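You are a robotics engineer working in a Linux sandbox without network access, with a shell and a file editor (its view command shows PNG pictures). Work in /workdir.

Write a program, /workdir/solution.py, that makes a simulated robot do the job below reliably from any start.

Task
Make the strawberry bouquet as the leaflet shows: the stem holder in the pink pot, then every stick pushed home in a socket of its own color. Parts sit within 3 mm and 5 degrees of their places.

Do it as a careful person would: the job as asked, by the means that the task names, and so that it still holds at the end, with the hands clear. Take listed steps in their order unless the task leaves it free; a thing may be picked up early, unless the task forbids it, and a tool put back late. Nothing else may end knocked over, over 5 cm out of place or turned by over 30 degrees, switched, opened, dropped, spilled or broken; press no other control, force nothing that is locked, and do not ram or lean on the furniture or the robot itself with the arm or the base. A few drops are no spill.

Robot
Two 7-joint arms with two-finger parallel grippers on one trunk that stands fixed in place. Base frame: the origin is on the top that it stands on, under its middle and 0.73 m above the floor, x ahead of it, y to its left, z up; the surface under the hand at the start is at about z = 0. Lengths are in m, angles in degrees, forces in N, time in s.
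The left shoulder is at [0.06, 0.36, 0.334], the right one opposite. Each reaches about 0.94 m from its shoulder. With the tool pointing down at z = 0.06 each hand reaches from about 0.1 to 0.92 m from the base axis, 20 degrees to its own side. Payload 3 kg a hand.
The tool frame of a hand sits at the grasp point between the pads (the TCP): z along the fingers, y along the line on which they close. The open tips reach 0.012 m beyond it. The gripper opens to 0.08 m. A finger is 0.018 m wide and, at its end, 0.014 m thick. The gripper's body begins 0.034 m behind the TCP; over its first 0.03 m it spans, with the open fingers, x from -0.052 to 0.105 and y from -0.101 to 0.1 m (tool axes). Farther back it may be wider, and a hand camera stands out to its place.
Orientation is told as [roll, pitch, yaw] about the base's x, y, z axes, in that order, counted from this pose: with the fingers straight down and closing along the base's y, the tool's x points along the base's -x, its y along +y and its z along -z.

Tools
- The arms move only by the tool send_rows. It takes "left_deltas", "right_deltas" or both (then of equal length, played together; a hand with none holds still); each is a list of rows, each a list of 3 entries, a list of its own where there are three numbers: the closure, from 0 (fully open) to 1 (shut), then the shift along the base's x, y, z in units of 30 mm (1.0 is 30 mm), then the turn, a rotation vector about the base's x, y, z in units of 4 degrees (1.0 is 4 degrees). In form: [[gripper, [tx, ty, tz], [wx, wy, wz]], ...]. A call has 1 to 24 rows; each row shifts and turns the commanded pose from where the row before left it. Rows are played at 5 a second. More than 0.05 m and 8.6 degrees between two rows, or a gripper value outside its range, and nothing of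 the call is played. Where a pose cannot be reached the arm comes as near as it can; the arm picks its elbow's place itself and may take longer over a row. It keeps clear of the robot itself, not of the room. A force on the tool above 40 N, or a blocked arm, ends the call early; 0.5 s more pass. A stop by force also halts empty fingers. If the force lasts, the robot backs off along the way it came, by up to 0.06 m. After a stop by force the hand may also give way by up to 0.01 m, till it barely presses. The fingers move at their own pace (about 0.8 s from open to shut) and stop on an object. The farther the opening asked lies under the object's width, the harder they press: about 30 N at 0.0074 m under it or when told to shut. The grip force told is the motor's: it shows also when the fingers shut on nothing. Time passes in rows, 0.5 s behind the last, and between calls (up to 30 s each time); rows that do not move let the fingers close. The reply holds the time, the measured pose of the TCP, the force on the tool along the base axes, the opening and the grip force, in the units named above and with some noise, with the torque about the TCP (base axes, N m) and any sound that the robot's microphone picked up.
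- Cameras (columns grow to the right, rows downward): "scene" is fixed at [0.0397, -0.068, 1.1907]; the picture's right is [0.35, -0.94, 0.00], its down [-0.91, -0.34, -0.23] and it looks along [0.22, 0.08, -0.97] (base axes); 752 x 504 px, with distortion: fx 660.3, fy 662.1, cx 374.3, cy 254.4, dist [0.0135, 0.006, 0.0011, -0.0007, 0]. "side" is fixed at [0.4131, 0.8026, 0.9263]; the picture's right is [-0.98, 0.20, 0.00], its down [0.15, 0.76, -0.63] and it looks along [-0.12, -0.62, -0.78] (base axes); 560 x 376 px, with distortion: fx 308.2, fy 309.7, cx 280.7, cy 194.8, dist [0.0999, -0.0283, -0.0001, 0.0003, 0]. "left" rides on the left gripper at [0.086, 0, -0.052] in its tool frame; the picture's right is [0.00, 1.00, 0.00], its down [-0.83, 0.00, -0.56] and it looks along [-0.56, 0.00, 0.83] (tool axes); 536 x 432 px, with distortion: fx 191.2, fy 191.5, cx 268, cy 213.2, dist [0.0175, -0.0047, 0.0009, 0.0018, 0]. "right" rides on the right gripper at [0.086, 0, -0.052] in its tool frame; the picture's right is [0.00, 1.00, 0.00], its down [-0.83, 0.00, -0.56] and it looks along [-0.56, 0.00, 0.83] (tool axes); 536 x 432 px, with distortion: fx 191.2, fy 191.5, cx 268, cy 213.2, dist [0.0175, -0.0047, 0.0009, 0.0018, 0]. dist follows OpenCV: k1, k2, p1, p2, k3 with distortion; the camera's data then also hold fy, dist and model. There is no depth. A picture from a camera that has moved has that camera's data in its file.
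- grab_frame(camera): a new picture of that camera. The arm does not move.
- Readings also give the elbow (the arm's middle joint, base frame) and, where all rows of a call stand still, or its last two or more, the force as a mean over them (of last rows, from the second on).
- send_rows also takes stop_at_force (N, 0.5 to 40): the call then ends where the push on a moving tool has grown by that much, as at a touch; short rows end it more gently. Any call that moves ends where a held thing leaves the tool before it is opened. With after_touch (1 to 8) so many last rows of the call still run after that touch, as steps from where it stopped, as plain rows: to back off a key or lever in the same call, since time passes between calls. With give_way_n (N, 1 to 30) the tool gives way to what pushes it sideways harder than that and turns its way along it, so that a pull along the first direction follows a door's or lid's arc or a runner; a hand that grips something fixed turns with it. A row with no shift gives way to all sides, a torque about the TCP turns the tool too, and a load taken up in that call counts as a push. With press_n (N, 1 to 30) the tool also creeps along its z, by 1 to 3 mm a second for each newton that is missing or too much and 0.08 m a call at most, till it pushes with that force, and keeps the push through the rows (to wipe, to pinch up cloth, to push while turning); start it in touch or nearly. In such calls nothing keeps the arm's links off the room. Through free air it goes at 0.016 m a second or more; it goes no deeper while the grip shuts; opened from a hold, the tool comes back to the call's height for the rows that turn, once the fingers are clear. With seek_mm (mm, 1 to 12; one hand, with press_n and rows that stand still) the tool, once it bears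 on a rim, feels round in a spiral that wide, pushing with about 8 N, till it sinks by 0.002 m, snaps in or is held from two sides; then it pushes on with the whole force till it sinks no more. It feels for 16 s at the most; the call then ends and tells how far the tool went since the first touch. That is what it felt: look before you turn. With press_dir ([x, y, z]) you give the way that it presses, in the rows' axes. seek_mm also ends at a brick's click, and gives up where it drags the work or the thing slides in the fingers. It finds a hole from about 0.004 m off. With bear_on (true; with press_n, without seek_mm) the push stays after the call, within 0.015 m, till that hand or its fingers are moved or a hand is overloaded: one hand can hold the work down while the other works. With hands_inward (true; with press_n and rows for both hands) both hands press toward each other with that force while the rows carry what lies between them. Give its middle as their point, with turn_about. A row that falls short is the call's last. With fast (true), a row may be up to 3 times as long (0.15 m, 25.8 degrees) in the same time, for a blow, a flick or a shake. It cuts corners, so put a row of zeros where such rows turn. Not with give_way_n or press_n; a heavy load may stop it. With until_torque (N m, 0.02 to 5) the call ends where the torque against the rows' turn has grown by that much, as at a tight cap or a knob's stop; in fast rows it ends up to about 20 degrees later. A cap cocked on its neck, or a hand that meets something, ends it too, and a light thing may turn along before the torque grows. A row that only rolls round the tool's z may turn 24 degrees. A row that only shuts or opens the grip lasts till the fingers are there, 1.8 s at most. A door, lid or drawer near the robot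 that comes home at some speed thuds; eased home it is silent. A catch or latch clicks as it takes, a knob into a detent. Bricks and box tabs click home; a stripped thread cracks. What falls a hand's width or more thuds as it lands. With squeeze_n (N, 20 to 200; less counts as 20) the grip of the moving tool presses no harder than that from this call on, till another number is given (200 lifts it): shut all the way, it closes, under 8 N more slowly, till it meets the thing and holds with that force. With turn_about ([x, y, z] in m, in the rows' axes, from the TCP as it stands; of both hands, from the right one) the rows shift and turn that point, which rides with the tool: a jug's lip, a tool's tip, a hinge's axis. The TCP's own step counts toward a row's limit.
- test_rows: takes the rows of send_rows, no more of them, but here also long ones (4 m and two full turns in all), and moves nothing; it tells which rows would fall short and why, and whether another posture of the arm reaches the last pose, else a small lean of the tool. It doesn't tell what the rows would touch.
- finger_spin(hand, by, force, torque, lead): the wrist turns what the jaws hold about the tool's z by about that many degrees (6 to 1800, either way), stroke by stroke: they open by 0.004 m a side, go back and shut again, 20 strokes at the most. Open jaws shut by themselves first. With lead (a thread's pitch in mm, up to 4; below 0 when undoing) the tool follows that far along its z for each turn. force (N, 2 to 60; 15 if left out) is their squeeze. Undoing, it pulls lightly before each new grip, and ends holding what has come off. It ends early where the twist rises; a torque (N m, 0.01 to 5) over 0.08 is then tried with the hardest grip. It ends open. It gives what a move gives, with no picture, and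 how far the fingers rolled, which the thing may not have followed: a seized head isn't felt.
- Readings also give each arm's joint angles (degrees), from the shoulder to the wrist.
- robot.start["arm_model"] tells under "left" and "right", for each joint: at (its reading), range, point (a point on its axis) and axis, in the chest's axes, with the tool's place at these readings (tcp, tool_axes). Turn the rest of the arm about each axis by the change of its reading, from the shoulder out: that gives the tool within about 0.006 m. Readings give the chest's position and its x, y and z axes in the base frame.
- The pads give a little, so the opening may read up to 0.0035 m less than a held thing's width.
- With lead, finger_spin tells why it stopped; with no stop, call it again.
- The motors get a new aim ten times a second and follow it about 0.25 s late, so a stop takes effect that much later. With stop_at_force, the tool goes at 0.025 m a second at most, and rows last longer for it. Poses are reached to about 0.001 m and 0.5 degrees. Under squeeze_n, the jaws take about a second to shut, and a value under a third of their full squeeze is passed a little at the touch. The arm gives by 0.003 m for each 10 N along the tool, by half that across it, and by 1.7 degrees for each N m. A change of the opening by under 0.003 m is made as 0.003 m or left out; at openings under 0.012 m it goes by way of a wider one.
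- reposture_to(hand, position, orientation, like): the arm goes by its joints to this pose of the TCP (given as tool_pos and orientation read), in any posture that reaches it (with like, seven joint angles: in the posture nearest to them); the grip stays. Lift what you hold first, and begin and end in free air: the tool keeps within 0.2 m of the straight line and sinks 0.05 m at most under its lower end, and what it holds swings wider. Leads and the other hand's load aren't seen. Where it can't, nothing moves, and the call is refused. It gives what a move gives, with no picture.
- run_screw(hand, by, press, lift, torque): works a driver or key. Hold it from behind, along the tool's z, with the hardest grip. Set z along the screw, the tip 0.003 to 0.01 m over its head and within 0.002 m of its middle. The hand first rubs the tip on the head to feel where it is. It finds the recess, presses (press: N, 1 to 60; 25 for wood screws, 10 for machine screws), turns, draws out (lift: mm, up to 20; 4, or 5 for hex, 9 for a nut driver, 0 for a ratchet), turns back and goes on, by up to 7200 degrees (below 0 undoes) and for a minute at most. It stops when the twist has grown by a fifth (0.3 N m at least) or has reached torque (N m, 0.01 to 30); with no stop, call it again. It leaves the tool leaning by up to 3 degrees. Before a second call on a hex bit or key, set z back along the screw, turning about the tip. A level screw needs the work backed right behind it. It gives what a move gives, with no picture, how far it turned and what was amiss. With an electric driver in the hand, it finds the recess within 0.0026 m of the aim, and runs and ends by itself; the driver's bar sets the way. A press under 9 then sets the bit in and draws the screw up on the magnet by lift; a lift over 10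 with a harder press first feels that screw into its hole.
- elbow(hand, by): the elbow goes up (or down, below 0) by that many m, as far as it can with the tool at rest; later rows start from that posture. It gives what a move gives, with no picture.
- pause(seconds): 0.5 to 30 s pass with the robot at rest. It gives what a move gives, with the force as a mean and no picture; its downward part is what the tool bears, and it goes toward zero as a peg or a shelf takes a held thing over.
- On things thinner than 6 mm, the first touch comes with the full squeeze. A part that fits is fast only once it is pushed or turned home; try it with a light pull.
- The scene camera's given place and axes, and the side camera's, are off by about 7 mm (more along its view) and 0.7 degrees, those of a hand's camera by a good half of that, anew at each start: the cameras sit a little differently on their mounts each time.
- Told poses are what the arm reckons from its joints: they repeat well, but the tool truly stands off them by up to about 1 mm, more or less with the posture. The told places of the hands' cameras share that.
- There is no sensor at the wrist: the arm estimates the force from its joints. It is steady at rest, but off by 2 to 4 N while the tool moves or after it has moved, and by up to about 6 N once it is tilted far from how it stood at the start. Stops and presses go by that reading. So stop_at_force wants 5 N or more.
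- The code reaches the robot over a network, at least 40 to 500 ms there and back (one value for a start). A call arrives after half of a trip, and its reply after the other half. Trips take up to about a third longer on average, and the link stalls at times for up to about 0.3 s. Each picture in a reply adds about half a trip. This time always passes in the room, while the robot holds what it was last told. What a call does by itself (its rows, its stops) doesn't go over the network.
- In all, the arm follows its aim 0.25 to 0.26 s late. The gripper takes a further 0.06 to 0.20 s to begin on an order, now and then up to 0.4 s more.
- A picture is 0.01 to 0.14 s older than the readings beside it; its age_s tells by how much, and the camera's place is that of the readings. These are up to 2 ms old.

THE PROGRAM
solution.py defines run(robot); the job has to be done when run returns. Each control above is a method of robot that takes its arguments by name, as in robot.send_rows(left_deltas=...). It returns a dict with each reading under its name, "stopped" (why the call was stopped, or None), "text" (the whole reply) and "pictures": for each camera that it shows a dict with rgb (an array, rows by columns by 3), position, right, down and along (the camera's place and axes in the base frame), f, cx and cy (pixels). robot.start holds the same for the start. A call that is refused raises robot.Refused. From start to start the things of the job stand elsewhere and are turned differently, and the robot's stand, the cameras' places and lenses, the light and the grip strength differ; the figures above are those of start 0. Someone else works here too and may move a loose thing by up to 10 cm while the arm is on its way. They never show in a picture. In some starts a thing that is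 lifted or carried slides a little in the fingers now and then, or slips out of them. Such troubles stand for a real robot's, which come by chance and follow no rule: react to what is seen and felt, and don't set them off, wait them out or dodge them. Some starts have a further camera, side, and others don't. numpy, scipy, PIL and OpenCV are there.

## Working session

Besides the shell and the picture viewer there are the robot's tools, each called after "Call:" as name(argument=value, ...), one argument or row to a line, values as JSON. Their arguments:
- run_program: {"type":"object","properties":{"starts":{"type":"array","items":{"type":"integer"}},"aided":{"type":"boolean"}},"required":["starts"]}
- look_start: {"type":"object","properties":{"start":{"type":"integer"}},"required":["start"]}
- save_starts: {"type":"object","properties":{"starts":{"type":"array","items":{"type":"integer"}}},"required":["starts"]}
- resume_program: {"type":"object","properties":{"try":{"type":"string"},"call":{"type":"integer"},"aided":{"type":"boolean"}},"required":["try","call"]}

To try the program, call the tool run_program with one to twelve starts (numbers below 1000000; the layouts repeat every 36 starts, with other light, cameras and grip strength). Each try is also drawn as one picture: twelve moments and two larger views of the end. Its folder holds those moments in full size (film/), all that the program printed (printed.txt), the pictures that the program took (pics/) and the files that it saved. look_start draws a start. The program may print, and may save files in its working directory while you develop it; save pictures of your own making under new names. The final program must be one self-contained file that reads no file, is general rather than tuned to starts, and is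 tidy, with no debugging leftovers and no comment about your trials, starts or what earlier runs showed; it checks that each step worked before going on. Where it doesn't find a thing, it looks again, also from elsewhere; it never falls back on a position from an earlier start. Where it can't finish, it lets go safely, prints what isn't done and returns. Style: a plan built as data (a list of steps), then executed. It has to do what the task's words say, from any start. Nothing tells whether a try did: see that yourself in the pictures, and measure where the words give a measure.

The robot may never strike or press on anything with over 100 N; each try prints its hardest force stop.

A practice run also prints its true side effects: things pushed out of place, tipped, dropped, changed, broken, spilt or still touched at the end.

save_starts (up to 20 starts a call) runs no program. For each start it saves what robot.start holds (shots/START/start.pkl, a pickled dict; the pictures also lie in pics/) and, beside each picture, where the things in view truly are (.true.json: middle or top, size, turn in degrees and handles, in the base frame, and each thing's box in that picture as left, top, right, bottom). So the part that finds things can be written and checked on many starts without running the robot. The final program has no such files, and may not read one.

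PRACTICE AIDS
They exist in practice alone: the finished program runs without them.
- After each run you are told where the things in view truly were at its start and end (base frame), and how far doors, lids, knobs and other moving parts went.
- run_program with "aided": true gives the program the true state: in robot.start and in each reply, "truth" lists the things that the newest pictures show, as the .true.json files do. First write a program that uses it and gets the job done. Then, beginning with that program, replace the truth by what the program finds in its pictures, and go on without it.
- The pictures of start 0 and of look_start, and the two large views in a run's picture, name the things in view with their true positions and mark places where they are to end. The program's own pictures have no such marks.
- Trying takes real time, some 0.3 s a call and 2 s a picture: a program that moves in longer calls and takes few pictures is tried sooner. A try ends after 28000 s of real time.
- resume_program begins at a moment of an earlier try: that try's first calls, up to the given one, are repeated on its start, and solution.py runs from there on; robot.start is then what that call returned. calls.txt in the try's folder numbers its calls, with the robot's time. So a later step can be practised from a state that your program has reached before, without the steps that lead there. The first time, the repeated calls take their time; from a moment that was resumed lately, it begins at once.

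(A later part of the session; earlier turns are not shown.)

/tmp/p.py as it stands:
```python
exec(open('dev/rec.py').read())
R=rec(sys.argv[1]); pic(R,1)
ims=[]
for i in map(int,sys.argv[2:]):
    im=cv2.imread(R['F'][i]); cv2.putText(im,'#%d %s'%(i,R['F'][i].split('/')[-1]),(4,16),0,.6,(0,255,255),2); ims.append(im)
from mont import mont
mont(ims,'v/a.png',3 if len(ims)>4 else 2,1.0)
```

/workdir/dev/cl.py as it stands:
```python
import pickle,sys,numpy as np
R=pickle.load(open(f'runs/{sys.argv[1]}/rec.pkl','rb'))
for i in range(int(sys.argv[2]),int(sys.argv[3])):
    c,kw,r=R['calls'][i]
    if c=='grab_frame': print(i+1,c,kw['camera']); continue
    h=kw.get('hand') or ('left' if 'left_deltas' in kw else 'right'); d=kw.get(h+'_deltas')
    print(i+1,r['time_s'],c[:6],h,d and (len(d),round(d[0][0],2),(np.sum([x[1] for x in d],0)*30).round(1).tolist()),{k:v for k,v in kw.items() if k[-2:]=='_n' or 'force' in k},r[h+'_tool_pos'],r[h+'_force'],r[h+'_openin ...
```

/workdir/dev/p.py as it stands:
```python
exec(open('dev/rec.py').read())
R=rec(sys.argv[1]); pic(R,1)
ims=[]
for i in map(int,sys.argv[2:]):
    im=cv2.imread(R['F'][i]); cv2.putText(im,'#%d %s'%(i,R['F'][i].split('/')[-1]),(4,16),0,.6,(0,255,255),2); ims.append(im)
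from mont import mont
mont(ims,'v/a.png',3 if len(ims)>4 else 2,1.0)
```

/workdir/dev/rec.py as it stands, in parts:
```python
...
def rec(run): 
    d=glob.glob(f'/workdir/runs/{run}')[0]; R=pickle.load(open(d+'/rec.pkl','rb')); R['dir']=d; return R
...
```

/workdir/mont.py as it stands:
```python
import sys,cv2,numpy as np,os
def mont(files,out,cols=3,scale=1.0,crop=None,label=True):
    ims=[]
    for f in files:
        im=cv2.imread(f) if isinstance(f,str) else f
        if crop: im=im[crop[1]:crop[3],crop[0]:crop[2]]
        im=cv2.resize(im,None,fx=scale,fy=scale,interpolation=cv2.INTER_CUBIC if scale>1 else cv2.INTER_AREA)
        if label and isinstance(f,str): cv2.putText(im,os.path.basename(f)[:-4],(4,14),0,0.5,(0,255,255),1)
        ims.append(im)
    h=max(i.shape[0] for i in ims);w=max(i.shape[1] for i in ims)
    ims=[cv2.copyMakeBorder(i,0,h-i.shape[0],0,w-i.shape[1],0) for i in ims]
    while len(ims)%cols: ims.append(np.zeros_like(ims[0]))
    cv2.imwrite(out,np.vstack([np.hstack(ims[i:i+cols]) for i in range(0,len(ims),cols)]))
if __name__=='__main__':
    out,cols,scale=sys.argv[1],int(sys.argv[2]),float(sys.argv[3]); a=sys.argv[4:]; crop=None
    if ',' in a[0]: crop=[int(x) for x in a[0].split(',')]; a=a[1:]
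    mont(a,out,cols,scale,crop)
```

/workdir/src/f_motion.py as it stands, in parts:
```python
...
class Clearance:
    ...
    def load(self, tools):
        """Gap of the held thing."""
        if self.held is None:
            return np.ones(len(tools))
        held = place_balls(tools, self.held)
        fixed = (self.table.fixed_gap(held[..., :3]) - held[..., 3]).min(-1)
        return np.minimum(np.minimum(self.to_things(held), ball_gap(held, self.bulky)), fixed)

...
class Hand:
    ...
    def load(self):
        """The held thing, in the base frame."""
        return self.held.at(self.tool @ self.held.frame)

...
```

View /workdir/runs/038_start246/film.png

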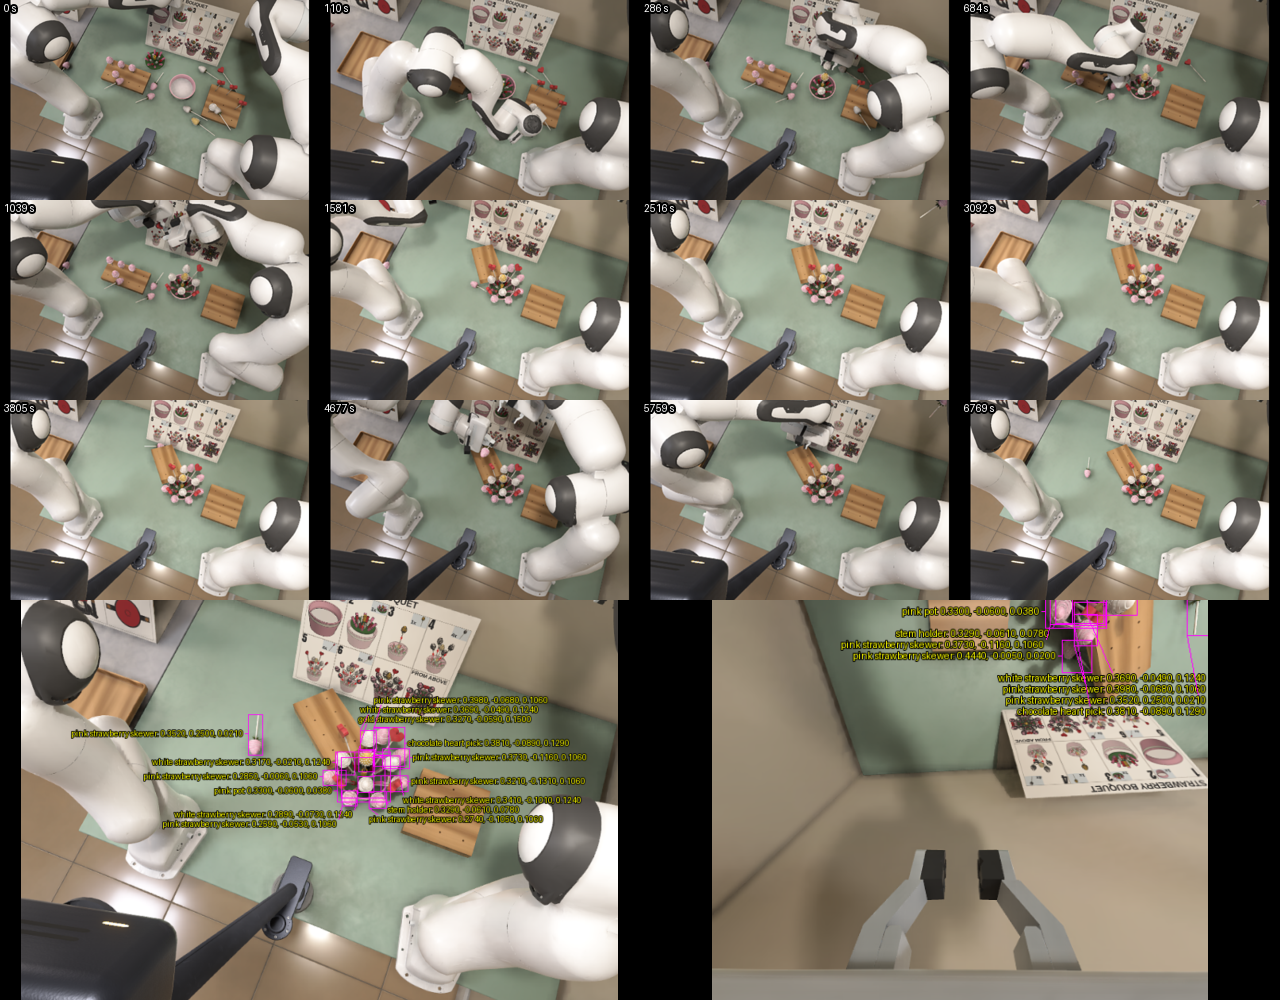

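```bash
cd /workdir; sed -n 256,312p runs/038_start246/log.txt | cut -c1-180; python3 dev/cl.py 038_start246 652 668 | cut -c1-200; grep -n "see#\|hold#\|across#" runs/038_start246/log.txt | sed -n '/^26[6-9]\|^27/p' | cut -c1-30
```

```text
1213   INSERT left 15 cost 0.1 call 637
1228     hold#159 was 0.56 ev 0.71 [.65,.82,.83] dtip [-1.7,-0.4,-0.8] 
1228     see#159 pot  ev 0.72 [] d [1.3,-0.3,0.0] 0deg 
1228     see#159 holder  ev 0.37 [] d [0.3,-0.1,0.0] 0deg 
1231     hold#160 was 0.64 ev 0.72 [.68,.8,.86] dtip [-0.9,-0.3,-0.7] 
1231     see#160 pot  ev 0.70 [] d [1.5,-0.1,-0.2] 0deg 
1231     see#160 holder  ev 0.35 [] d [0.2,0.0,0.1] 0deg 
1231     off [-0.5,0.6,4.2] ang 0.2
1235     touch short 9.2
1239     stands#161 True ev 0.62 [.69,.5,.86] lean 3.6  
1239   PICK right pink [.268,.274,.091] set [0,-20,15,0,4,0,8] cost 0.8 exit 1 call 651
1258     see#162 pink  ev 0.58 [.62,.5,.73] d [0.2,0.5,0.5] 0deg 
1264     shut 31.6 of 35.0 grips 0.0 17.3
1272     hold#163 was 0.13 ev 0.51 [.42,.68,.74] at [1.5,0.4,2.2] tip [-21.8,2.2,84.6]  dtip [7.2,2.2,1.6] 
1274     hold#164 was 0.18 ev 0.54 [.47,.68,.72] at [1.5,0.3,2.3] tip [-22.1,1.6,84.7]  dtip [6.9,1.7,1.7] 
1276     hold#165 was 0.41 ev 0.46 [.47,.45,.76] at [0.5,-0.9,1.6] tip [-25.5,-0.7,83.2]  dtip [3.5,-0.6,0.2] 
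1278     hold#166 was 0.37 ev 0.45 [.46,.44,.79] at [0.3,-0.6,1.4] tip [-24.5,-0.6,83.5]  dtip [4.5,-0.6,0.5] 
1290     across#167 pink  ev 0.55 [.54,.58,.8] d [0.3,-2.9,2.1] 40deg eye [-.15,-.21,-.01] 
Another way is needed: the stick has turned in the fingers.
1297     hold#168 was 0.15 ev 0.39 [.48,.21,.65] at [1.0,-0.4,4.7] tip [30.6,-0.9,85.1]  dtip [1.1,1.9,0.1] 
1298     hold#169 was 0.15 ev 0.27 [.41,.18,.7] at [-4.5,-0.6,6.1] tip [24.0,-1.0,86.9]  dtip [-5.5,1.8,1.9] 
1300     hold#170 was 0.17 ev 0.40 [.42,.36,.71] at [-0.2,-0.5,4.3] tip [30.3,-0.2,84.4]  dtip [0.8,2.6,-0.7] 
1303     hold#171 was 0.13 ev 0.46 [.47,.43,.74] at [-0.2,0.4,4.6] tip [31.1,-0.5,84.4]  dtip [1.6,2.3,-0.7] 
1308     across#172 pink  ev 0.48 [.61,.22,.85] d [1.9,-1.2,1.0] 34deg eye [-.11,-.19,.03] 
Another way is needed: the stick has turned in the fingers.
1316     across#173 pink  ev 0.50 [.61,.29,.84] d [-0.9,0.5,-0.7] 6deg eye [-.12,-.18,.02] 
1323     hold#174 was 0.06 ev 0.51 [.45,.63,.7] at [1.6,-0.2,4.4] tip [65.8,6.1,60.8]  dtip [1.2,8.8,-1.0] 
1325     hold#175 was 0.06 ev 0.51 [.43,.65,.69] at [2.1,-0.2,3.8] tip [69.1,6.0,56.9]  dtip [4.4,8.6,-4.9] TIP
1325   INSERT right 16 cost 1.2 call 694
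1331     hold#176 was 0.33 ev 0.42 [.59,.19,.66] dtip [0.4,0.2,-0.5] 
1331     see#176 pot  ev 0.47 [] d [0.8,1.0,-1.5] 0deg 
1331     see#176 holder  ev 0.42 [] d [-0.1,-0.2,0.0] 0deg 
1334     hold#177 was 0.13 ev 0.32 [.55,.17,.63] dtip [0.8,-1.9,-0.8] 
Another way is needed: the stick has slid in the fingers.
1343     hold#178 was 0.43 ev 0.46 [.42,.54,.67] at [1.8,-0.3,3.9] tip [69.1,5.7,56.8]  dtip [0.0,-0.3,-0.2] TIP
1343   INSERT right 16 cost 1.1 call 704
1348     hold#179 was 0.14 ev 0.44 [.56,.2,.64] dtip [0.6,-2.5,-0.3] 
Another way is needed: the stick has slid in the fingers.
1354     hold#180 was 0.58 ev 0.61 [.56,.7,.76] at [1.7,0.5,3.5] tip [69.4,5.8,55.8]  dtip [0.4,0.1,-1.0] TIP
1354   INSERT right 16 cost 1.2 call 711
1358     hold#181 was 0.39 ev 0.46 [.58,.23,.68] dtip [0.3,0.7,0.3] 
1358     see#181 pot  ev 0.45 [] d [0.8,0.8,-1.4] 0deg 
1358     see#181 holder  ev 0.41 [] d [-0.4,-0.3,0.2] 0deg 
1361     hold#182 was 0.36 ev 0.39 [.52,.19,.62] dtip [0.0,0.2,0.7] 
1361     see#182 pot  ev 0.45 [] d [-1.2,-0.9,-0.4] 0deg 
1361     see#182 holder  ev 0.41 [] d [-0.2,-0.3,0.2] 0deg 
1361     off [0.2,0.5,4.5] ang 0.1
1364     touch short 36.2
1365     hold#183 was 0.38 ev 0.45 [.55,.24,.64] dtip [-0.3,1.4,1.1] 
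1365     see#183 pot  ev 0.47 [] d [-1.4,-1.2,-0.2] 0deg 
1365     see#183 holder  ev 0.42 [] d [-0.2,-0.2,0.3] 0deg 
1365     off [0.0,-0.2,5.3] ang 0.0
1369     touch short 10.0
1374     stands#184 True ev 0.37 [.59,.18,.68] lean 1.5  
1374   PICK right pink [.305,.082,.016] set [63,103,159,0,3,1,8] cost 4.7 exit 2 call 726
Setback: the right hand was held up (stopped (right hand): the force on the tool passed its limit at 40 N (the readings are from after the stop); the commanded pose is now the meas
1446 SURVEY pics 185-198 sticks 16 loose 3 planted 13 seated True
653 1248.6 repost left None {} [0.5711, 0.0778, 0.4443] [0.0, -0.2, 1.2] 0.0431 
654 1251.2 repost left None {} [0.5732, 0.4646, 0.5252] [0.1, -0.2, 0.9] 0.0431 
655 1253.8 repost right None {} [0.5564, 0.032, 0.3683] [0.2, -1.0, -1.6] 0.0431 
656 1256.3 repost right None {} [0.2912, 0.282, 0.1604] [1.3, -1.2, 1.2] 0.0431 
657 1258.4 send_r right (1, 0.36, [0.0, 0.0, 0.0]) {'squeeze_n': 200} [0.2911, 0.282, 0.1603] [1.3, -1.2, 1.1] 0.0512 
658 grab_frame right
659 1262.3 send_r right (14, 0.36, [-21.3, -7.4, -66.2]) {'stop_at_force': 7} [0.2692, 0.2748, 0.094] [-0.5, -1.7, 0.5] 0.0512 
660 1264.0 send_r right (1, 1.0, [0.0, 0.0, 0.0]) {'squeeze_n': 20} [0.2693, 0.2745, 0.0941] [-0.5, -2.8, 1.0] 0.0316 
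661 1269.1 send_r right (22, 1.0, [-3.6, 3.1, 109.9]) {'stop_at_force': 15} [0.2649, 0.2776, 0.2044] [-0.1, -0.7, -7.1] 0.0316 
662 1272.5 repost right None {} [0.3331, 0.3098, 0.2234] [0.2, -1.3, -6.2] 0.0319 
663 grab_frame right
664 1274.2 repost right None {} [0.3197, 0.3184, 0.2313] [0.7, -1.1, -6.1] 0.0316 
665 grab_frame right
666 1276.6 repost right None {} [0.3393, 0.3075, 0.2357] [-0.3, 0.4, -6.1] 0.0316 
667 grab_frame right
668 1278.6 repost right None {} [0.3127, 0.2981, 0.212] [-0.1, 0.4, -6.1] 0.0316 
27:165     hold#25 was 0.53 ev
267:1258     see#162 pink  ev 
269:1272     hold#163 was 0.13
270:1274     hold#164 was 0.18
271:1276     hold#165 was 0.41
272:1278     hold#166 was 0.37
273:1290     across#167 pink  
275:1297     hold#168 was 0.15
276:1298     hold#169 was 0.15
277:1300     hold#170 was 0.17
278:1303     hold#171 was 0.13
279:1308     across#172 pink  
```

```bash
cd /workdir; python3 dev/p.py 038_start246 162 163 167 172 174 176; python3 - <<'E'
import pickle,numpy as np
R=pickle.load(open('runs/038_start246/rec.pkl','rb'))
print([(i+1,r['right_force'][2]) for i,(c,kw,r) in enumerate(R['calls'][655:730],655) if c!='grab_frame'])
for e in R['events']:
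    if e['what']=='survey': print(e['pics'],[(np.round(r[:2,3],3).tolist(),round(np.degrees(np.arctan2(r[1,0],r[0,0])))) for r in e['racks']][0], end='; ') if e['pics'][0]<230 else 0
E
```

```text
[(656, 1.2), (657, 1.1), (659, 0.5), (660, 1.0), (661, -7.1), (662, -6.2), (664, -6.1), (666, -6.1), (668, -6.1), (670, -5.8), (671, -5.2), (672, -4.9), (673, -4.8), (675, -4.3), (676, -6.1), (678, -5.0), (680, -5.9), (682, -4.6), (684, -6.2), (685, -6.0), (687, -0.2), (688, 0.2), (690, 0.1), (691, 0.1), (693, -0.3), (695, 0.0), (696, 1.2), (697, 1.9), (699, 0.7), (701, 0.5), (702, -0.2), (703, 0.7), (705, -0.5), (706, 0.7), (708, 0.6), (709, 1.8), (710, 0.5), (712, 1.5), (713, 1.2), (715, 0.9), (717, 1.1), (718, 1.3), (719, 0.6), (720, 1.5), (722, 1.8), (723, 2.3), (724, 2.1), (725, 1.3), (727, 1.3), (728, 2.7), (729, 1.0), (730, -0.4)]
(1, 14) ([0.301, 0.24], 0); (85, 98) ([0.301, 0.24], 0); (107, 120) ([0.301, 0.24], 0); (123, 136) ([0.3, 0.24], 0); (185, 198) ([0.429, 0.058], -58); (207, 226) ([0.433, 0.055], -56); 
```

View /workdir/v/a.png

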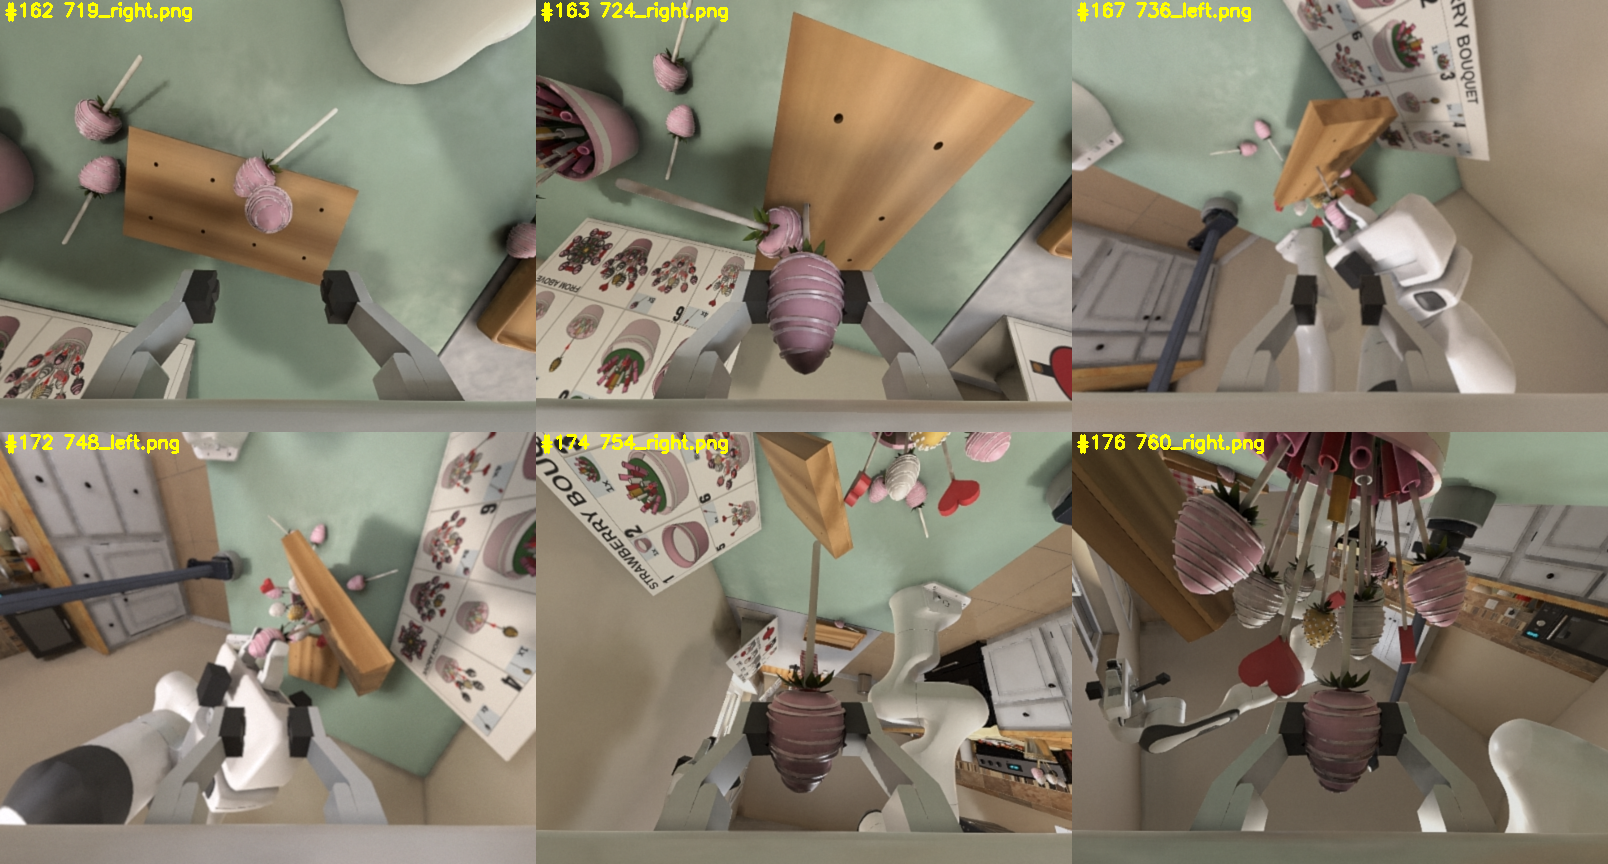

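```bash
cd /workdir; cat > dev/t_lift.py <<'E'
import pickle,glob,numpy as np,sys
out=[]
for f in sorted(glob.glob('runs/03[1468]*/rec.pkl')):
    C=pickle.load(open(f,'rb'))['calls']
    for i,(c,kw,r) in enumerate(C):
        if c=='send_rows' and kw.get('stop_at_force')==15 and 'press_n' not in kw:
            h='left' if 'left_deltas' in kw else 'right'; p=C[i-1][2]
            if C[i-1][0]=='send_rows' and 'squeeze_n' in C[i-1][1] and p[h+'_tool_pos'][2]>.08:
                out.append((r[h+'_force'][2],p[h+'_force'][2],np.hypot(*p[h+'_force'][:2]),r[h+'_tool_pos'][2]-p[h+'_tool_pos'][2],f[5:17],i+1))
A=np.array([o[:4] for o in out]); print(len(A),np.percentile(A[:,0],[0,1,2,5,50,95,100]),np.percentile(A[:,0]-A[:,1],[0,1,2,5,50,95,100]),np.percentile(A[:,2],[50,90,95,99]))
for o in sorted(out)[:22]: print(np.round(o[:4],2),o[4:])
E
python3 dev/t_lift.py
```

```text
383 [-18.3    -4.87   -3.636  -3.     -0.9     1.3    10.5  ] [-16.1    -5.786  -4.5    -3.79   -1.4     0.5     8.   ] [1.36014705 2.72355653 3.73363094 8.89208811]
[-1.83e+01 -2.20e+00  6.40e+00  1.00e-02] ('036_start193', 1121)
[-7.4   1.5   6.4   0.02] ('036_start193', 711)
[-7.1   1.    2.84  0.11] ('038_start246', 661)
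[-6.1  -3.3   1.46  0.11] ('038_start237', 56)
[-4.6  -1.5   8.73 -0.  ] ('036_start193', 758)
[-3.9  -3.7   4.71  0.11] ('038_start237', 633)
[-3.8  -1.2   1.56  0.11] ('034_start154', 107)
[-3.7  -4.9   2.81  0.01] ('036_start193', 489)
[-3.6  -2.3   2.3   0.11] ('038_start237', 93)
[-3.6   0.7   0.5   0.11] ('034_start154', 1032)
[-3.6   1.7   2.42  0.11] ('034_start147', 394)
[-3.4   0.2   0.22  0.11] ('031_start71/', 298)
[-3.4   1.1   2.64  0.11] ('038_start237', 678)
[-3.2   0.7   1.    0.11] ('036_start191', 545)
[-3.1   0.1   0.4   0.11] ('034_start153', 495)
[-3.   -2.5   1.36  0.11] ('038_start237', 615)
[-3.   -2.    1.99  0.11] ('038_start237', 592)
[-3.   -0.5   1.51  0.11] ('031_start71/', 277)
[-3.   -0.2   2.21  0.11] ('034_start147', 330)
[-3.    0.1   2.35  0.11] ('038_start232', 111)
[-3.000e+00  1.500e+00  1.339e+01  1.000e-02] ('036_start193', 368)
[-2.9  -2.3   2.21  0.11] ('038_start237', 412)
```

```bash
cd /workdir; cat src/h_plan.py
```

```text
# ---------------------------------------------------------------------------- ways to do things

RUN_UP = 70 * MM  # straight part before a grasp
BACK_OFF = 38 * MM  # straight part after letting go
STAGING = 12 * MM  # height of a stick's tip over its socket where the straight part begins
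LIFT = 0.11
NUDGES = (1.5 * MM, 4 * MM, 8 * MM)  # how far a thing may push its neighbours on its way out; the least that will do
RELEASE = 7 * MM  # how far each finger moves to let go in free air
PLANTING_ANGLES = np.arange(-30, 61, 10) * DEG
ELBOW_ROOM, POLE_ROOM, LEAFLET_ROOM = 0.385, 0.255, 0.07  # how far from a shoulder, and so on, the pot should stand
POT_PLAY = 43 * MM  # how far the pot may be shifted for that
HAND_OVER_COST = 3.0
HIDDEN_COST = 1.5  # of a socket that the hand's camera will not see
BRUSHING_COST = 6.0  # of a way that planted sticks have to yield to
IMPOSSIBLE = 100.0  # a cost from which on a way is not taken
# A grasp is set by: distance below the head, angle of the tip from the fingers toward the camera, roll round the
# stick, skew of the pads, how far the fingers stop short, how far they stand aside, and their play on either side.
GRASP_UNITS = np.array([MM, DEG, DEG, DEG, MM, MM, MM])
HEAD_LIMITS = np.array([[0, -115, -360, -65, 0, -3, 3.5], [0, 115, 360, 65, 7, 3, 8]]) * GRASP_UNITS
SHAFT_LIMITS = np.array([[32, -150, -360, -15, 0, -5, 4.5], [140, 150, 360, 15, 9, 5, 9]]) * GRASP_UNITS


@dataclass(eq=False)
class Grasps:
    """Tool poses in a thing's frame, one or a stack of them."""
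    tool: np.ndarray
    width: np.ndarray
    opening: np.ndarray
    cost: np.ndarray
    settings: np.ndarray

    def __getitem__(self, index):
        return Grasps(*(column[index] for column in vars(self).values()))

    def __add__(self, more):
        return Grasps(*map(np.concatenate, zip(vars(self).values(), vars(more).values())))

    @property
    def on_head(self):
        return self.settings[..., 0] == 0


@dataclass(eq=False)
class Way:
    """A tool pose that a hand can get to on a straight line from a posture."""
    hand: Hand
    tool: np.ndarray
    posture: np.ndarray
    cost: float
    choice: int
    thing: Thing = None
    grasp: Grasps = None
    exit: list = None
    socket: int = None
    drags: bool = False  # the thing stays on the table

    def shift_for(self, seen):
        """How far the grasp has to shift to meet the thing where it is seen."""
        return (seen.frame @ self.grasp.tool)[:3, 3] - self.tool[:3, 3]

    def suits(self, seen):
        return norm(self.shift_for(seen)) < 9 * MM and angle_between(seen.axis, self.thing.axis) < 9 * DEG


def stick_grasps(kind, settings):
    on_head = settings[:, :1] == 0
    settings = np.where(on_head, np.clip(settings, *HEAD_LIMITS), np.clip(settings, *SHAFT_LIMITS))
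    below, angle, roll, skew, short, aside, play = settings.T
    on_head = on_head[:, 0]
    np.minimum(below, kind.length - 5 * MM, out=below)
    if kind.flat:
        roll[on_head] = np.round(roll[on_head] / (np.pi / 2)) * np.pi / 2
        skew[on_head & (np.abs(np.sin(roll)) < 0.5)] = 0
    tools = pose(np.outer(-below, EZ), spin(2, roll) @ spin(1, -angle) @ TOOL_DOWN @ spin(2, skew))
    points = place(invert(tools[on_head]), HEART if kind.flat else BERRY)
    touching = [side * points[..., 1:2] > (side * points[..., 1:2]).max(1, keepdims=True) - MM for side in (1, -1)]
    one, two = ((points * near).sum(1) / near.sum(1) for near in touching)
    middle, width = np.zeros((len(tools), 3)), np.full(len(tools), 2 * SHAFT_RADIUS)
    middle[on_head], width[on_head] = (one + two) / 2, np.ptp(points[..., 1], axis=1)
    cost = ((below - 42 * MM) / 0.04) ** 2 + ((np.abs(angle) - np.pi / 2) / 0.7) ** 2 + (skew / 0.2) ** 2 + 0.3 * (angle < 0)
    cost[on_head] = (angle_between(one - two, EY) / 0.25) ** 4 + np.abs(skew[on_head]) + (skew[on_head] / 0.6) ** 4
    cost += tight(10 * MM - short + 2 * MM * on_head, 3 * MM) + tight(play - np.abs(aside), 3 * MM) + (aside / 0.008) ** 2
    return Grasps(tools @ pose(middle + np.outer(aside, EY) - np.outer(short, EZ)), width, width + 2 * play, cost, settings)


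def rolls_of(kind, step):
    """The turns about its shaft that leave a stick looking the same."""
    return np.arange(0, 360, 180 if kind.flat else step) * DEG


def head_grasps(kind, rolls=None, plays=(5 * MM, 8 * MM)):
    rolls = rolls_of(kind, 15) if rolls is None else rolls
    return stick_grasps(kind, grid([0], PLANTING_ANGLES, rolls, [0], [4 * MM], [0], plays))


def shaft_grasps(kind):
    return stick_grasps(kind, grid(np.arange(40, kind.length / MM - 8, 15), [-110, -90, -70, 70, 90, 110],
                                   np.arange(0, 360, 15), [0], [2], [0], [9]) * GRASP_UNITS)


def holder_grasps():
    """From above, by the middle socket."""
    turns = np.arange(0, 360, 7.5) * DEG
    return Grasps(pose(EZ * 47 * MM, spin(2, turns) @ TOOL_DOWN), *np.outer([16 * MM, 32 * MM, 0], np.ones(len(turns))),
                  np.zeros((len(turns), 7)))


def wall_grasps():
    """From above, with the pot's wall between the pads."""
    turns, sides = grid(np.arange(0, 360, 15), [0, 180]).T * DEG
    tools = pose(axes=spin(2, turns)) @ pose(np.array([0, 61, 66]) * MM, spin(0, -10 * DEG) @ spin(2, sides) @ TOOL_DOWN)
    return Grasps(tools, *np.outer([7 * MM, 26 * MM, 0], np.ones(len(tools))), np.zeros((len(tools), 7)))


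def clear_of(thing, grasps):
    """Those of the grasps whose open hand comes in without touching the thing."""
    fingers, body = hand_gaps(grasps.tool, grasps.opening, thing.filling, RUN_UP)
    return grasps[(fingers > 0.5 * MM) & (body > 3 * MM)]


def backed(tools, distance=RUN_UP):
    return tools @ pose(-EZ * distance)


def along_path(path, step):
    return np.vstack([np.linspace(a, b, int(norm(b - a) / step) + 2) for a, b in zip([np.zeros(3)] + path, path)])


def tight(gap, scale):
    return 3 * np.minimum(np.exp(np.minimum(-gap / scale, 3)), 2 + np.abs(gap) / scale * 0.5)


def tightness(fingers, body):
    """A cost for small gaps of the fingers and of the gripper's body."""
    return tight(fingers, 3 * MM) + tight(body, 6 * MM) + IMPOSSIBLE * ((fingers < MM) | (body < 2 * MM))


def cost_of(way):
    return way.cost if way else IMPOSSIBLE


def cheapest(ways):
    return min(ways, key=cost_of, default=None)


def thinned(costs):
    """The possible choices, cheapest first, and ever fewer of the dearer ones."""
    order = np.argsort(costs)[:(costs < IMPOSSIBLE).sum()]
    ranks = np.unique((1.02 ** np.arange(400) - 1) // 0.02).astype(int)
    return order[ranks[ranks < len(order)]]


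def clear_paths(thing, others, paths, nudge):
    """Those of the paths (lists of shifts) on which the thing moves none of the others by more than the nudge."""
    own = thing.balls()
    near = [some[norm(some[:, :3] - thing.position) < 0.25] for some in (other.balls() for other in others)]
    trees = [(cKDTree(some[:, :3]), np.append(some[:, 3], 0)) for some in near if len(some)]

    def gap(shifts, tree, radii):
        distance, index = tree.query(own[:, :3] + shifts[:, None], distance_upper_bound=0.06)
        return (distance - radii[index] - own[:, 3]).min()

    allowed = [min(gap(np.zeros((1, 3)), *tree), MM) - nudge for tree in trees]
    return (path for path in paths if all(gap(along_path(path, 2 * MM), *tree) > least for tree, least in zip(trees, allowed)))


def bearings(thing, turns):
    """Level directions, in degrees from that of a lying stick."""
    ahead = unit(across(thing.axis, EZ)) if thing.kind else thing.frame[:3, 0]
    return spin(2, np.array(turns) * DEG) @ ahead


def exits(thing, others, nudge):
    """A few paths that take the thing out of its place."""
    if thing.kind and thing.standing:
        return [[thing.axis * LIFT]]
    paths = [[EZ * LIFT]] + [[(way + EZ * rise) * length, way * length + EZ * LIFT] for length in (0.02, 0.045, 0.08)
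                             for rise in (1, 0.15) for way in bearings(thing, (0, 90, -90, 180, 45, -45, 135, -135))]
    return list(itertools.islice(clear_paths(thing, others, paths, nudge), 4))


def fingertip_holds(stick):
    """Grasps that only rest the ends of both fingers on a lying stick's head."""
    height, opening = np.array((7, 6) if stick.kind.flat else (16, 24)) * MM
    turns, leans = grid(np.arange(0, 360, 15), np.arange(-30, 31, 10)).T * DEG
    tools = pose(stick.position + EZ * height, spin(2, turns) @ spin(1, leans) @ TOOL_DOWN)
    lowest_edge = np.outer(-np.sign(tools[:, 2, 0].round(2)) * FINGER_BOXES[0, 1], EX) + EZ * FINGER_BOXES[0, 5]
    opening = np.full(len(tools), opening)
    return Grasps(invert(stick.frame) @ tools @ pose(-lowest_edge), opening, opening, 2 * np.abs(leans), np.zeros((len(tools), 7)))


def anyhow(hand, grasps):
    return 0.0


def for_laying_down(hand, grasps):
    """Only a stick that is held from its side can be laid down."""
    return IMPOSSIBLE * (np.abs(np.abs(grasps.settings[:, 1]) - np.pi / 2) > 50 * DEG)


class Planner:
    """Looks for ways on the model of the table, with the idle arm at rest."""

    def __init__(self, table, hands, shunned, nudge=NUDGES[0]):
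        self.table, self.hands, self.shunned, self.nudge = table, hands, shunned, nudge

    def among(self, sticks):
        """A planner for the same table with just these sticks on it."""
        table = copy.copy(self.table)
        table.sticks = sticks
        return Planner(table, self.hands, self.shunned, self.nudge)

    def without(self, *gone):
        return self.among([stick for stick in self.table.sticks if stick not in gone])

    def clearance(self, hand, things, held=None):
        idle = self.hands[OTHER[hand.name]].arm
        return Clearance(hand.arm, self.table, things, 0.05, idle.balls(rest_posture(idle), 0.05), held)

    def clearances(self, things):
        """The clearance of each hand's arm, and that of a gripper on its own."""
        return ({hand: self.clearance(hand, things) for hand in self.hands.values()},
                Clearance(None, self.table, things, 0, np.vstack([hand.arm.foot for hand in self.hands.values()])))

    def best_way(self, hand, clear, tools, costs, moves):
        """The cheapest of the tool poses from which the arm can make moves(choice).

        These are lists of poses; the first list leads, backwards, to where the approach begins.
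        """
        for tool in self.shunned:
            costs = costs + 5 * np.exp(-(norm(tools[:, :3, 3] - tool[:3, 3]) / 0.015) ** 2
                                       - ((tools[:, :3, :3] - tool[:3, :3]) ** 2).sum((1, 2)) / 0.4)
        order, best = thinned(costs), None
        for batch in np.array_split(order, len(order) // 30 + 1):
            if len(batch) == 0 or costs[batch[0]] + 0.3 > cost_of(best):
                break
            index, postures, strain = clear.postures_for(tools[batch])
            totals = costs[batch[index]] + 0.6 * strain
            for i in np.argsort(totals)[:40]:
                choice = batch[index[i]]
                if totals[i] > cost_of(best):
                    break
                trails = [hand.arm.follow(postures[i], *move, step=0.02) for move in moves(choice)]
                if trails and all(trail is not None for trail in trails) and clear.links(np.vstack(trails)).min() > -3 * MM:
                    best = Way(hand, tools[choice], trails[0][-1], totals[i], choice)
        return best

    def pick(self, thing, going_on):
        """The best way to pick the thing up, or None.  going_on(hand, grasps) is the cost of what follows."""
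        paths = exits(thing, self.table.things(thing), self.nudge)
        if not paths:
            return None
        clear, room = self.clearances(self.table.obstacles(thing))

        def rated(grasps):
            grasps = clear_of(thing, grasps[(thing.frame @ grasps.tool)[:, 2, 2] < -0.25])
            tools = thing.frame @ grasps.tool
            gaps = room.hand(tools, grasps.opening, RUN_UP, grasps.width)
            return replace(grasps, cost=grasps.cost + 0.7 * (1 + tools[:, 2, 2]) + tightness(*gaps))

        def best_of(grasps):
            tools = thing.frame @ grasps.tool

            @cache
            def exit_for(choice):
                return next((path for path in paths if tightness(*room.hand(
                    shifted(tools[choice], along_path(path, 8 * MM)), grasps.width[choice])).max() < IMPOSSIBLE), None)

            def moves(choice):
                path = exit_for(choice)
                return [[backed(tools[choice])], shifted(tools[choice], np.array(path))] if path else []

            way = cheapest([self.best_way(hand, clear[hand], tools, grasps.cost + going_on(hand, grasps), moves)
                            for hand in clear])
            return way and replace(way, thing=thing, grasp=grasps[way.choice], exit=exit_for(way.choice))

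        if not thing.kind:
            return best_of(rated(holder_grasps()))
        grasps = rated(head_grasps(thing.kind) + shaft_grasps(thing.kind))
        found = best_of(grasps)
        if found and found.grasp.cost < 2.5:
            return found
        for limits in (HEAD_LIMITS, SHAFT_LIMITS):
            some = rated(stick_grasps(thing.kind, self.grasps_from_above(thing, limits, 1500)))
            for spread in (0.4, 0.25, 0.15, 0.1):
                luck = RANDOM.gumbel(0, 8 * spread, len(some.cost))
                seeds = np.repeat(some.settings[np.argsort(some.cost % IMPOSSIBLE - luck)[:80]], 6, 0)
                noise = RANDOM.normal(0, spread, seeds.shape) * [30, 20, 20, 30, 5, 5, 4] * GRASP_UNITS
                some += rated(stick_grasps(thing.kind, seeds + noise * (limits[0] < limits[1])))
            grasps += some
        return best_of(grasps)

    def slide(self, thing, grasps, costs, shift):
        """The best way to shift the thing along the table with one of the grasps, or None."""
        clear, room = self.clearances(self.table.obstacles(thing))
        tools = thing.frame @ grasps.tool
        ends = shifted(tools, shift)
        costs = costs + np.max([tightness(*room.hand(shifted(tools, step), grasps.opening, RUN_UP))
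                                for step in along_path([shift], 0.015)], 0)
        way = cheapest([self.best_way(hand, clear[hand], tools, costs, lambda choice: (
            [backed(tools[choice])], [ends[choice], backed(ends[choice])])) for hand in clear])
        return way and replace(way, thing=thing, grasp=grasps[way.choice], exit=[shift], drags=True)

    def drag(self, stick, going_on):
        """The best way to press on a lying stick's head and slide it to where it is easier to pick up, or None."""
        if not stick.kind or stick.standing:
            return None
        grasps, ways = fingertip_holds(stick), []
        paths = [[way * length] for length in (0.04, 0.08, 0.12) for way in bearings(stick, np.arange(0, 360, 22.5))]
        for (shift,) in clear_paths(stick, self.table.things(stick), paths, self.nudge):
            would_roll = (np.abs((stick.frame @ grasps.tool)[:, :3, 1] @ unit(shift)) < 0.85) & (not stick.kind.flat)
< truncated lines 312-326 >
...st_pressing(self, things, going_on):
        """The way to pick one of the things that is easy now, or that will only get harder; or None."""
        def rank(way):
            stick = way.thing
            if not (stick.kind and self.near_pot(stick) and len(ways) > 1):
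                return way.cost
            return 2 * way.cost - min(self.later(stick, KINDS[:KINDS.index(stick.kind) + 1], going_on), way.cost + 15)
        ways = list(filter(None, (self.pick(thing, going_on) for thing in things)))
        return min(ways, key=rank, default=None)

    def toward(self, things, going_on):
        """The next move toward having one of the things in hand: to pick it, to drag it or to pick another; or None."""
        return (self.most_pressing(things, going_on) or cheapest([self.drag(thing, going_on) for thing in things])
                or self.blocker(things, going_on))

    def fenced_in(self, kind):
        """The way to move a stick of a later kind that this kind would put out of reach, or None."""
        rank = KINDS.index(kind)
        for stick in self.table.waiting():
            if KINDS.index(stick.kind) > rank and self.near_pot(stick):
                later = self.later(stick, KINDS[:rank + 1], anyhow)
                way = self.pick(stick, for_laying_down) if later > 12 else None
                if way is None and later == IMPOSSIBLE:
                    way = self.toward([stick], anyhow)
                if cost_of(way) < later - 5:
                    return way
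        return None

    def blocker(self, things, going_on):
        """The way to pick a stick that lies in the way of one of the things, or None."""
        def distance(stick):
            return min(ball_gap(stick.balls()[None], thing.balls())[0] for thing in things)

        def frees(gone):
            planner = self.without(*gone)
            return any(planner.pick(thing, going_on) for thing in things) or any(planner.drag(thing, going_on) for thing in things)

        near = sorted((stick for stick in self.table.waiting() if stick not in things and distance(stick) < 0.15), key=distance)[:8]
        if not frees(near):
            return None
        for stick in near[::-1]:
            if frees([other for other in near if other is not stick]):
                near.remove(stick)
        return cheapest([self.pick(stick, for_laying_down) or self.pick(stick, anyhow) for stick in near])

    def grasps_from_above(self, stick, limits, count):
        """Random settings for grasps that come more or less from above."""
        settings = RANDOM.uniform(limits[0], np.minimum(limits[1], [stick.kind.length] + [9] * 6), (count, 7))
        up, side = stick.frame[2, :3], RANDOM.choice([-1, 1], count)
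        lean = RANDOM.normal(0, 1, (2, count)) * RANDOM.choice([4, 12, 30], (2, count)) * DEG
        settings[:, 1] = side * (np.arccos(up[2]) + lean[0])
        settings[:, 2] = np.arctan2(-side * up[1], -side * up[0]) + lean[1]
        return settings

    @cached_property
    def planting_room(self):
        """The clearances, and that of a gripper once the planted sticks have given way to it in their sockets."""
        pressed = [stick if stick.socket is None else stick.at(self.table.home(stick.socket, -SOCKET_PLAY / 3))
                   for stick in self.table.sticks]
        return *self.clearances(self.table.obstacles()), self.clearances(self.among(pressed).table.obstacles())[1]

    def plantings(self, socket, holds):
        """For each of the holds, a function that gives a hand's best way to put a stick home."""
        kind, home = SOCKETS[socket][0], self.table.home(socket)
        homes = home @ pose(axes=spin(2, rolls_of(kind, 7.5)))
        rise, opening = home[:3, 2] * (SOCKET_DEPTH + STAGING), kind.thickness + 10 * MM
        mouth = place(home, np.array([[0, 0, SOCKET_DEPTH - kind.length]]))
        clear, room, pressed_room = self.planting_room

        def crowding(room, tools):
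            costs = tightness(*room.hand(tools, opening, BACK_OFF))
            for share in (0.5, 1):
                gaps = tightness(*room.hand(shifted(tools, rise * share), opening - 8 * MM))
                costs += np.where(gaps < IMPOSSIBLE, 0.2 * gaps, gaps)
            return costs

        for hold in holds:
            tools = homes @ invert(hold)
            costs = np.minimum(crowding(room, tools), crowding(pressed_room, tools) + BRUSHING_COST)
            eyes = place(shifted(tools, rise), CAMERA_MOUNT[None, :3, 3])
            sight_lines = mouth + (eyes - mouth) * np.linspace(0.15, 0.8, 12)[:, None]
            _, down, along = place(invert(CAMERA_MOUNT) @ hold, -EZ[None] * kind.length)[0]  # the tip has to be in the picture
            costs += HIDDEN_COST * (room.to_points(sight_lines) < 3 * MM) + IMPOSSIBLE * (-down > 1.07 * along)

            def way_for(hand, tools=tools, costs=costs):
                return self.best_way(hand, clear[hand], tools, costs, lambda choice: (
                    [shifted(tools[choice], rise)], [backed(tools[choice], BACK_OFF)]))
            yield way_for

    def plant(self, hand, urgency):
        """The best way to push the held stick home, or None; urgency is a rebate for each socket."""
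        ways = []
        for socket in self.table.free_sockets(hand.held.kind):
            way = next(self.plantings(socket, [hand.held.frame]))(hand)
            ways.append(way and replace(way, socket=socket, cost=way.cost - urgency.get(socket, 0)))
        return cheapest(ways)

    def draw_pot(self, places):
        """The way to draw the pot to where there is more room to work round it, near one of the places; or None."""
        pot, grasps, around = self.table.pot, wall_grasps(), rings([(POT_PLAY * share, 0) for share in (0.4, 0.7, 1)])
        goals = np.vstack([pot.position] + [spot + around for spot in places]) * [1, 1, 0]
        shifts = goals - goals[0]
        on_the_way = [place_balls(shifted(pot.frame, shifts * share), pot.filling) for share in (0.25, 0.5, 0.75, 1)]
        to_fixed, to_any = (np.min([ball_gap(pots, some) for pots in on_the_way], 0)
                            for some in (self.table.obstacles(pot, *self.table.sticks), self.table.obstacles(pot)))
        lack = np.max([*(ELBOW_ROOM - norm((goals - hand.arm.shoulder)[:, :2]) for hand in self.hands.values()),
                       POLE_ROOM - norm(goals), LEAFLET_ROOM - ball_gap(on_the_way[-1], self.table.leaflet.balls())], 0)
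        costs = ((np.maximum(lack, 0) / 0.015) ** 2 + 3 * (norm(shifts) / POT_PLAY) ** 0.3 + 0.3 * tight(to_any, 0.01)
                 + IMPOSSIBLE * (to_fixed < min(to_fixed[0], 4 * MM)))
        sides = across((pot.frame @ grasps.tool)[:, :3, 3] - pot.position, EZ)
        better = shifts[np.argsort(costs)[:(costs < costs[0]).sum()]]
        return next(filter(None, (self.slide(pot, grasps, 4 * angle_between(sides, shift), shift) for shift in better)), None)

    def holder_turn(self):
        """How to turn the holder in the pot, so that its hardest outer socket is as easy as can be."""
        holds, worst = invert(head_grasps(KINDS[-1], [0], [0]).tool), {}

        def hardness(planner, socket, enough):
            least = IMPOSSIBLE
            for way_for in planner.plantings(socket, holds):
                least = min(least, *(cost_of(way_for(hand)) for hand in self.hands.values()))
                if least < enough:
                    break
            return least

        for turn in np.arange(0, 90, 7.5) * DEG:
            planner = self.among([])
            table = planner.table
            table.holder = make_holder(pose(table.pot.position + EZ * HOLDER_SEAT, spin(2, turn)))
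            table.sticks = table.bouquet(KINDS[:-1])
            limit, worst[turn] = min(worst.values(), default=np.inf), 0
            for socket in sorted(table.free_sockets(KINDS[-1]), key=lambda socket: table.home(socket)[0, 3]):
                if worst[turn] < limit:
                    worst[turn] = max(worst[turn], hardness(planner, socket, max(worst[turn], 1.5)))
        return min(worst, key=worst.get)

    def seat(self, hand):
        """The best way to set the held holder into the pot, or None."""
        seats = pose(self.table.pot.position + EZ * HOLDER_SEAT, spin(2, self.holder_turn() + np.arange(4) * np.pi / 2))
        tools, clear = seats @ invert(hand.held.frame), self.clearance(hand, self.table.obstacles())
        return self.best_way(hand, clear, tools, tightness(*clear.hand(tools, 0.03, RUN_UP)),
                             lambda choice: [[shifted(tools[choice], EZ * RUN_UP)]])

    def lay_down(self, hand, slope, count=6000):
        """The best way to put the held thing on a free spot of the table, a stick at most at this slope; or None."""
        table, thing, uniform = self.table, hand.held, RANDOM.uniform
        spots = table.middle + uniform([0.17, -0.46, 0], [0.46, 0.5, 0], (count, 3))
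        lean = np.pi / 2 + uniform(-slope, slope, count) if thing.kind else np.zeros(count)
        tools = pose(spots, spin(2, uniform(0, 7, count)) @ spin(1, lean) @ spin(2, uniform(0, 7, count))) @ invert(thing.frame)
        tools = tools[tools[:, 2, 2] < -0.55][:1200]
        if len(tools) == 0:
            return None
        load, fingers = place_balls(tools, thing.balls()), place(tools, both_fingers(FINGER_CORNERS, hand.opening))
        lowest = np.minimum((load[..., 2] - load[..., 3]).min(1), fingers[..., 2].min(1) - MM)
        tools = shifted(tools, np.outer(MM - lowest, EZ))
        load, middles = place_balls(tools, thing.balls()), (tools @ thing.frame)[:, :3, 3]
        clear = self.clearance(hand, table.obstacles())
        room, from_pot = clear.to_things(load), norm(load[..., :2] - table.pot.position[:2]).min(1)
        costs = (middles[:, 2] / (4 * MM) + 2 * tools[:, 2, 2] + tight(room - 0.02, 0.012) + IMPOSSIBLE * (room < 4 * MM)
                 + tight(from_pot - 0.17, 0.02) + tight(ball_gap(load, np.vstack([clear.bulky, hand.arm.foot])) - 0.04, 0.02)
                 + tightness(np.ones(len(tools)), clear.hand(tools, hand.opening + 0.014, RUN_UP)[1]))
        return self.best_way(hand, clear, tools, costs, lambda choice: (
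            [shifted(tools[choice], EZ * RUN_UP)], [backed(tools[choice], BACK_OFF)]))

    def hand_over(self, giver, going_on, count=5000):
        """The best ways for the giver and for the other hand to meet, or None."""
        taker, stick = self.hands[OTHER[giver.name]], giver.held
        grasps = clear_of(stick, head_grasps(stick.kind, plays=[8 * MM]) + shaft_grasps(stick.kind))
        takes = stick.frame @ grasps.tool
        swept = place_balls(backed(pose(), np.array([[0], [0.025], [0.05]])), hand_balls(giver.opening + 2 * RELEASE))
        gaps = hand_gaps(takes, grasps.opening, np.vstack([hand_balls(giver.opening), *swept]), RUN_UP, grasps.width)
        costs = (grasps.cost + going_on(taker, grasps) + tightness(gaps[0] - MM, gaps[1] - 4 * MM) + 0.5 * takes[:, 2, 0])
        choices = RANDOM.choice(np.argsort(costs)[:60], count)
        choices = choices[costs[choices] < IMPOSSIBLE]
        gives = pose(axes=Rotation.from_quat(RANDOM.normal(size=(len(choices), 4))).as_matrix())
        meetings = self.table.middle * [1, 0.5, 0] + RANDOM.uniform([0.32, -0.12, 0.26], [0.5, 0.12, 0.4], (len(choices), 3))
        gives = shifted(gives, meetings - (gives @ stick.frame)[:, :3, 3])
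        tools = {giver: gives, taker: gives @ takes[choices]}
        costs = costs[choices] + sum(2 * (1 - tools[hand][:, :3, 2] @ unit([0.2, -hand.arm.shoulder[1], -0.4] * np.array([0.4, 1, 1])))
                                     for hand in tools)
        costs += HIDDEN_COST * ~before_green(self.table, place(backed(tools[taker]), CAMERA_MOUNT[None, :3, 3])[:, 0], meetings)
        some = np.argsort(costs)[:400]
        things, postures, clear = self.table.obstacles(), {}, {}
        for hand in tools:
            if len(some) == 0:
                return None
            clear[hand] = self.clearance(hand, things, stick.balls() if hand is giver else None)
            gap = np.min([*clear[hand].hand(tools[hand][some], 0.05, RUN_UP), clear[hand].load(tools[hand][some])], 0)
            some = some[gap > 0.02]
            index, found, strain = clear[hand].postures_for(tools[hand][some], most=1)
            order = np.argsort(-strain)
            postures[hand] = dict(zip(some[index[order]], zip(found[order], strain[order])))
            some = some[np.unique(index)]
        totals = {i: costs[i] + 0.6 * sum(postures[hand][i][1] for hand in tools) for i in some}
        for i in sorted(totals, key=totals.get):
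            trails = {hand: hand.arm.follow(postures[hand][i][0], backed(tools[hand][i]), step=0.02) for hand in tools}
            if any(trail is None or clear[hand].links(trail).min() < 0 for hand, trail in trails.items()):
                continue
            if all(ball_gap(hand.arm.link_balls(hand.arm.frames(trails[hand])),
                            other.arm.balls(trails[other][0], 0.05)).min() > 0.02 for hand, other in (tools, list(tools)[::-1])):
                return (Way(giver, tools[giver][i], trails[giver][0], totals[i], i),
                        Way(taker, tools[taker][i], trails[taker][-1], totals[i], i, grasp=grasps[choices[i]]))
        return None


class Outlook:
    """What it will cost to get a stick of one kind home, by the hand that has it and by how it holds it."""

    def __init__(self, planner, kind):
        hands, sockets = list(planner.hands.values()), planner.table.free_sockets(kind)
        holds = invert(head_grasps(kind, [0], [0]).tool)
        costs = np.array([[[cost_of(way_for(hand)) for hand in hands] for way_for in planner.plantings(socket, holds)]
                          for socket in sockets])
        # The hardest sockets come first, while they have the fewest neighbours.
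        rebates = 1.5 * np.minimum(costs.min((1, 2)), 12)
        costs = np.where(costs < IMPOSSIBLE, costs - rebates[:, None, None], 2 * IMPOSSIBLE).min(0)
        self.kind, self.possible = kind, costs.min() < IMPOSSIBLE
        self.urgency = dict(zip(sockets, rebates + costs.min()))
        self.direct = {hand.name: costs[:, i] - costs.min() for i, hand in enumerate(hands)}

    def handing_on(self, hand, on_head):
        """The cost if the stick has to change hands first."""
        own, other = self.direct[hand.name].min(), self.direct[OTHER[hand.name]].min()
        return np.minimum(own + 2 * HAND_OVER_COST, other + np.where(on_head, 3, 1) * HAND_OVER_COST)

    def going_on(self, hand, grasps):
        _, angle, roll, skew = grasps.settings.T[:4]
        straight = grasps.on_head & (np.abs(skew) < 12 * DEG) & (np.abs(np.sin(roll)) * self.kind.flat < 0.5)
        direct = np.interp(angle * 0.999, PLANTING_ANGLES, self.direct[hand.name], IMPOSSIBLE, IMPOSSIBLE)
        return np.minimum(np.where(straight, direct, IMPOSSIBLE), self.handing_on(hand, grasps.on_head))
```

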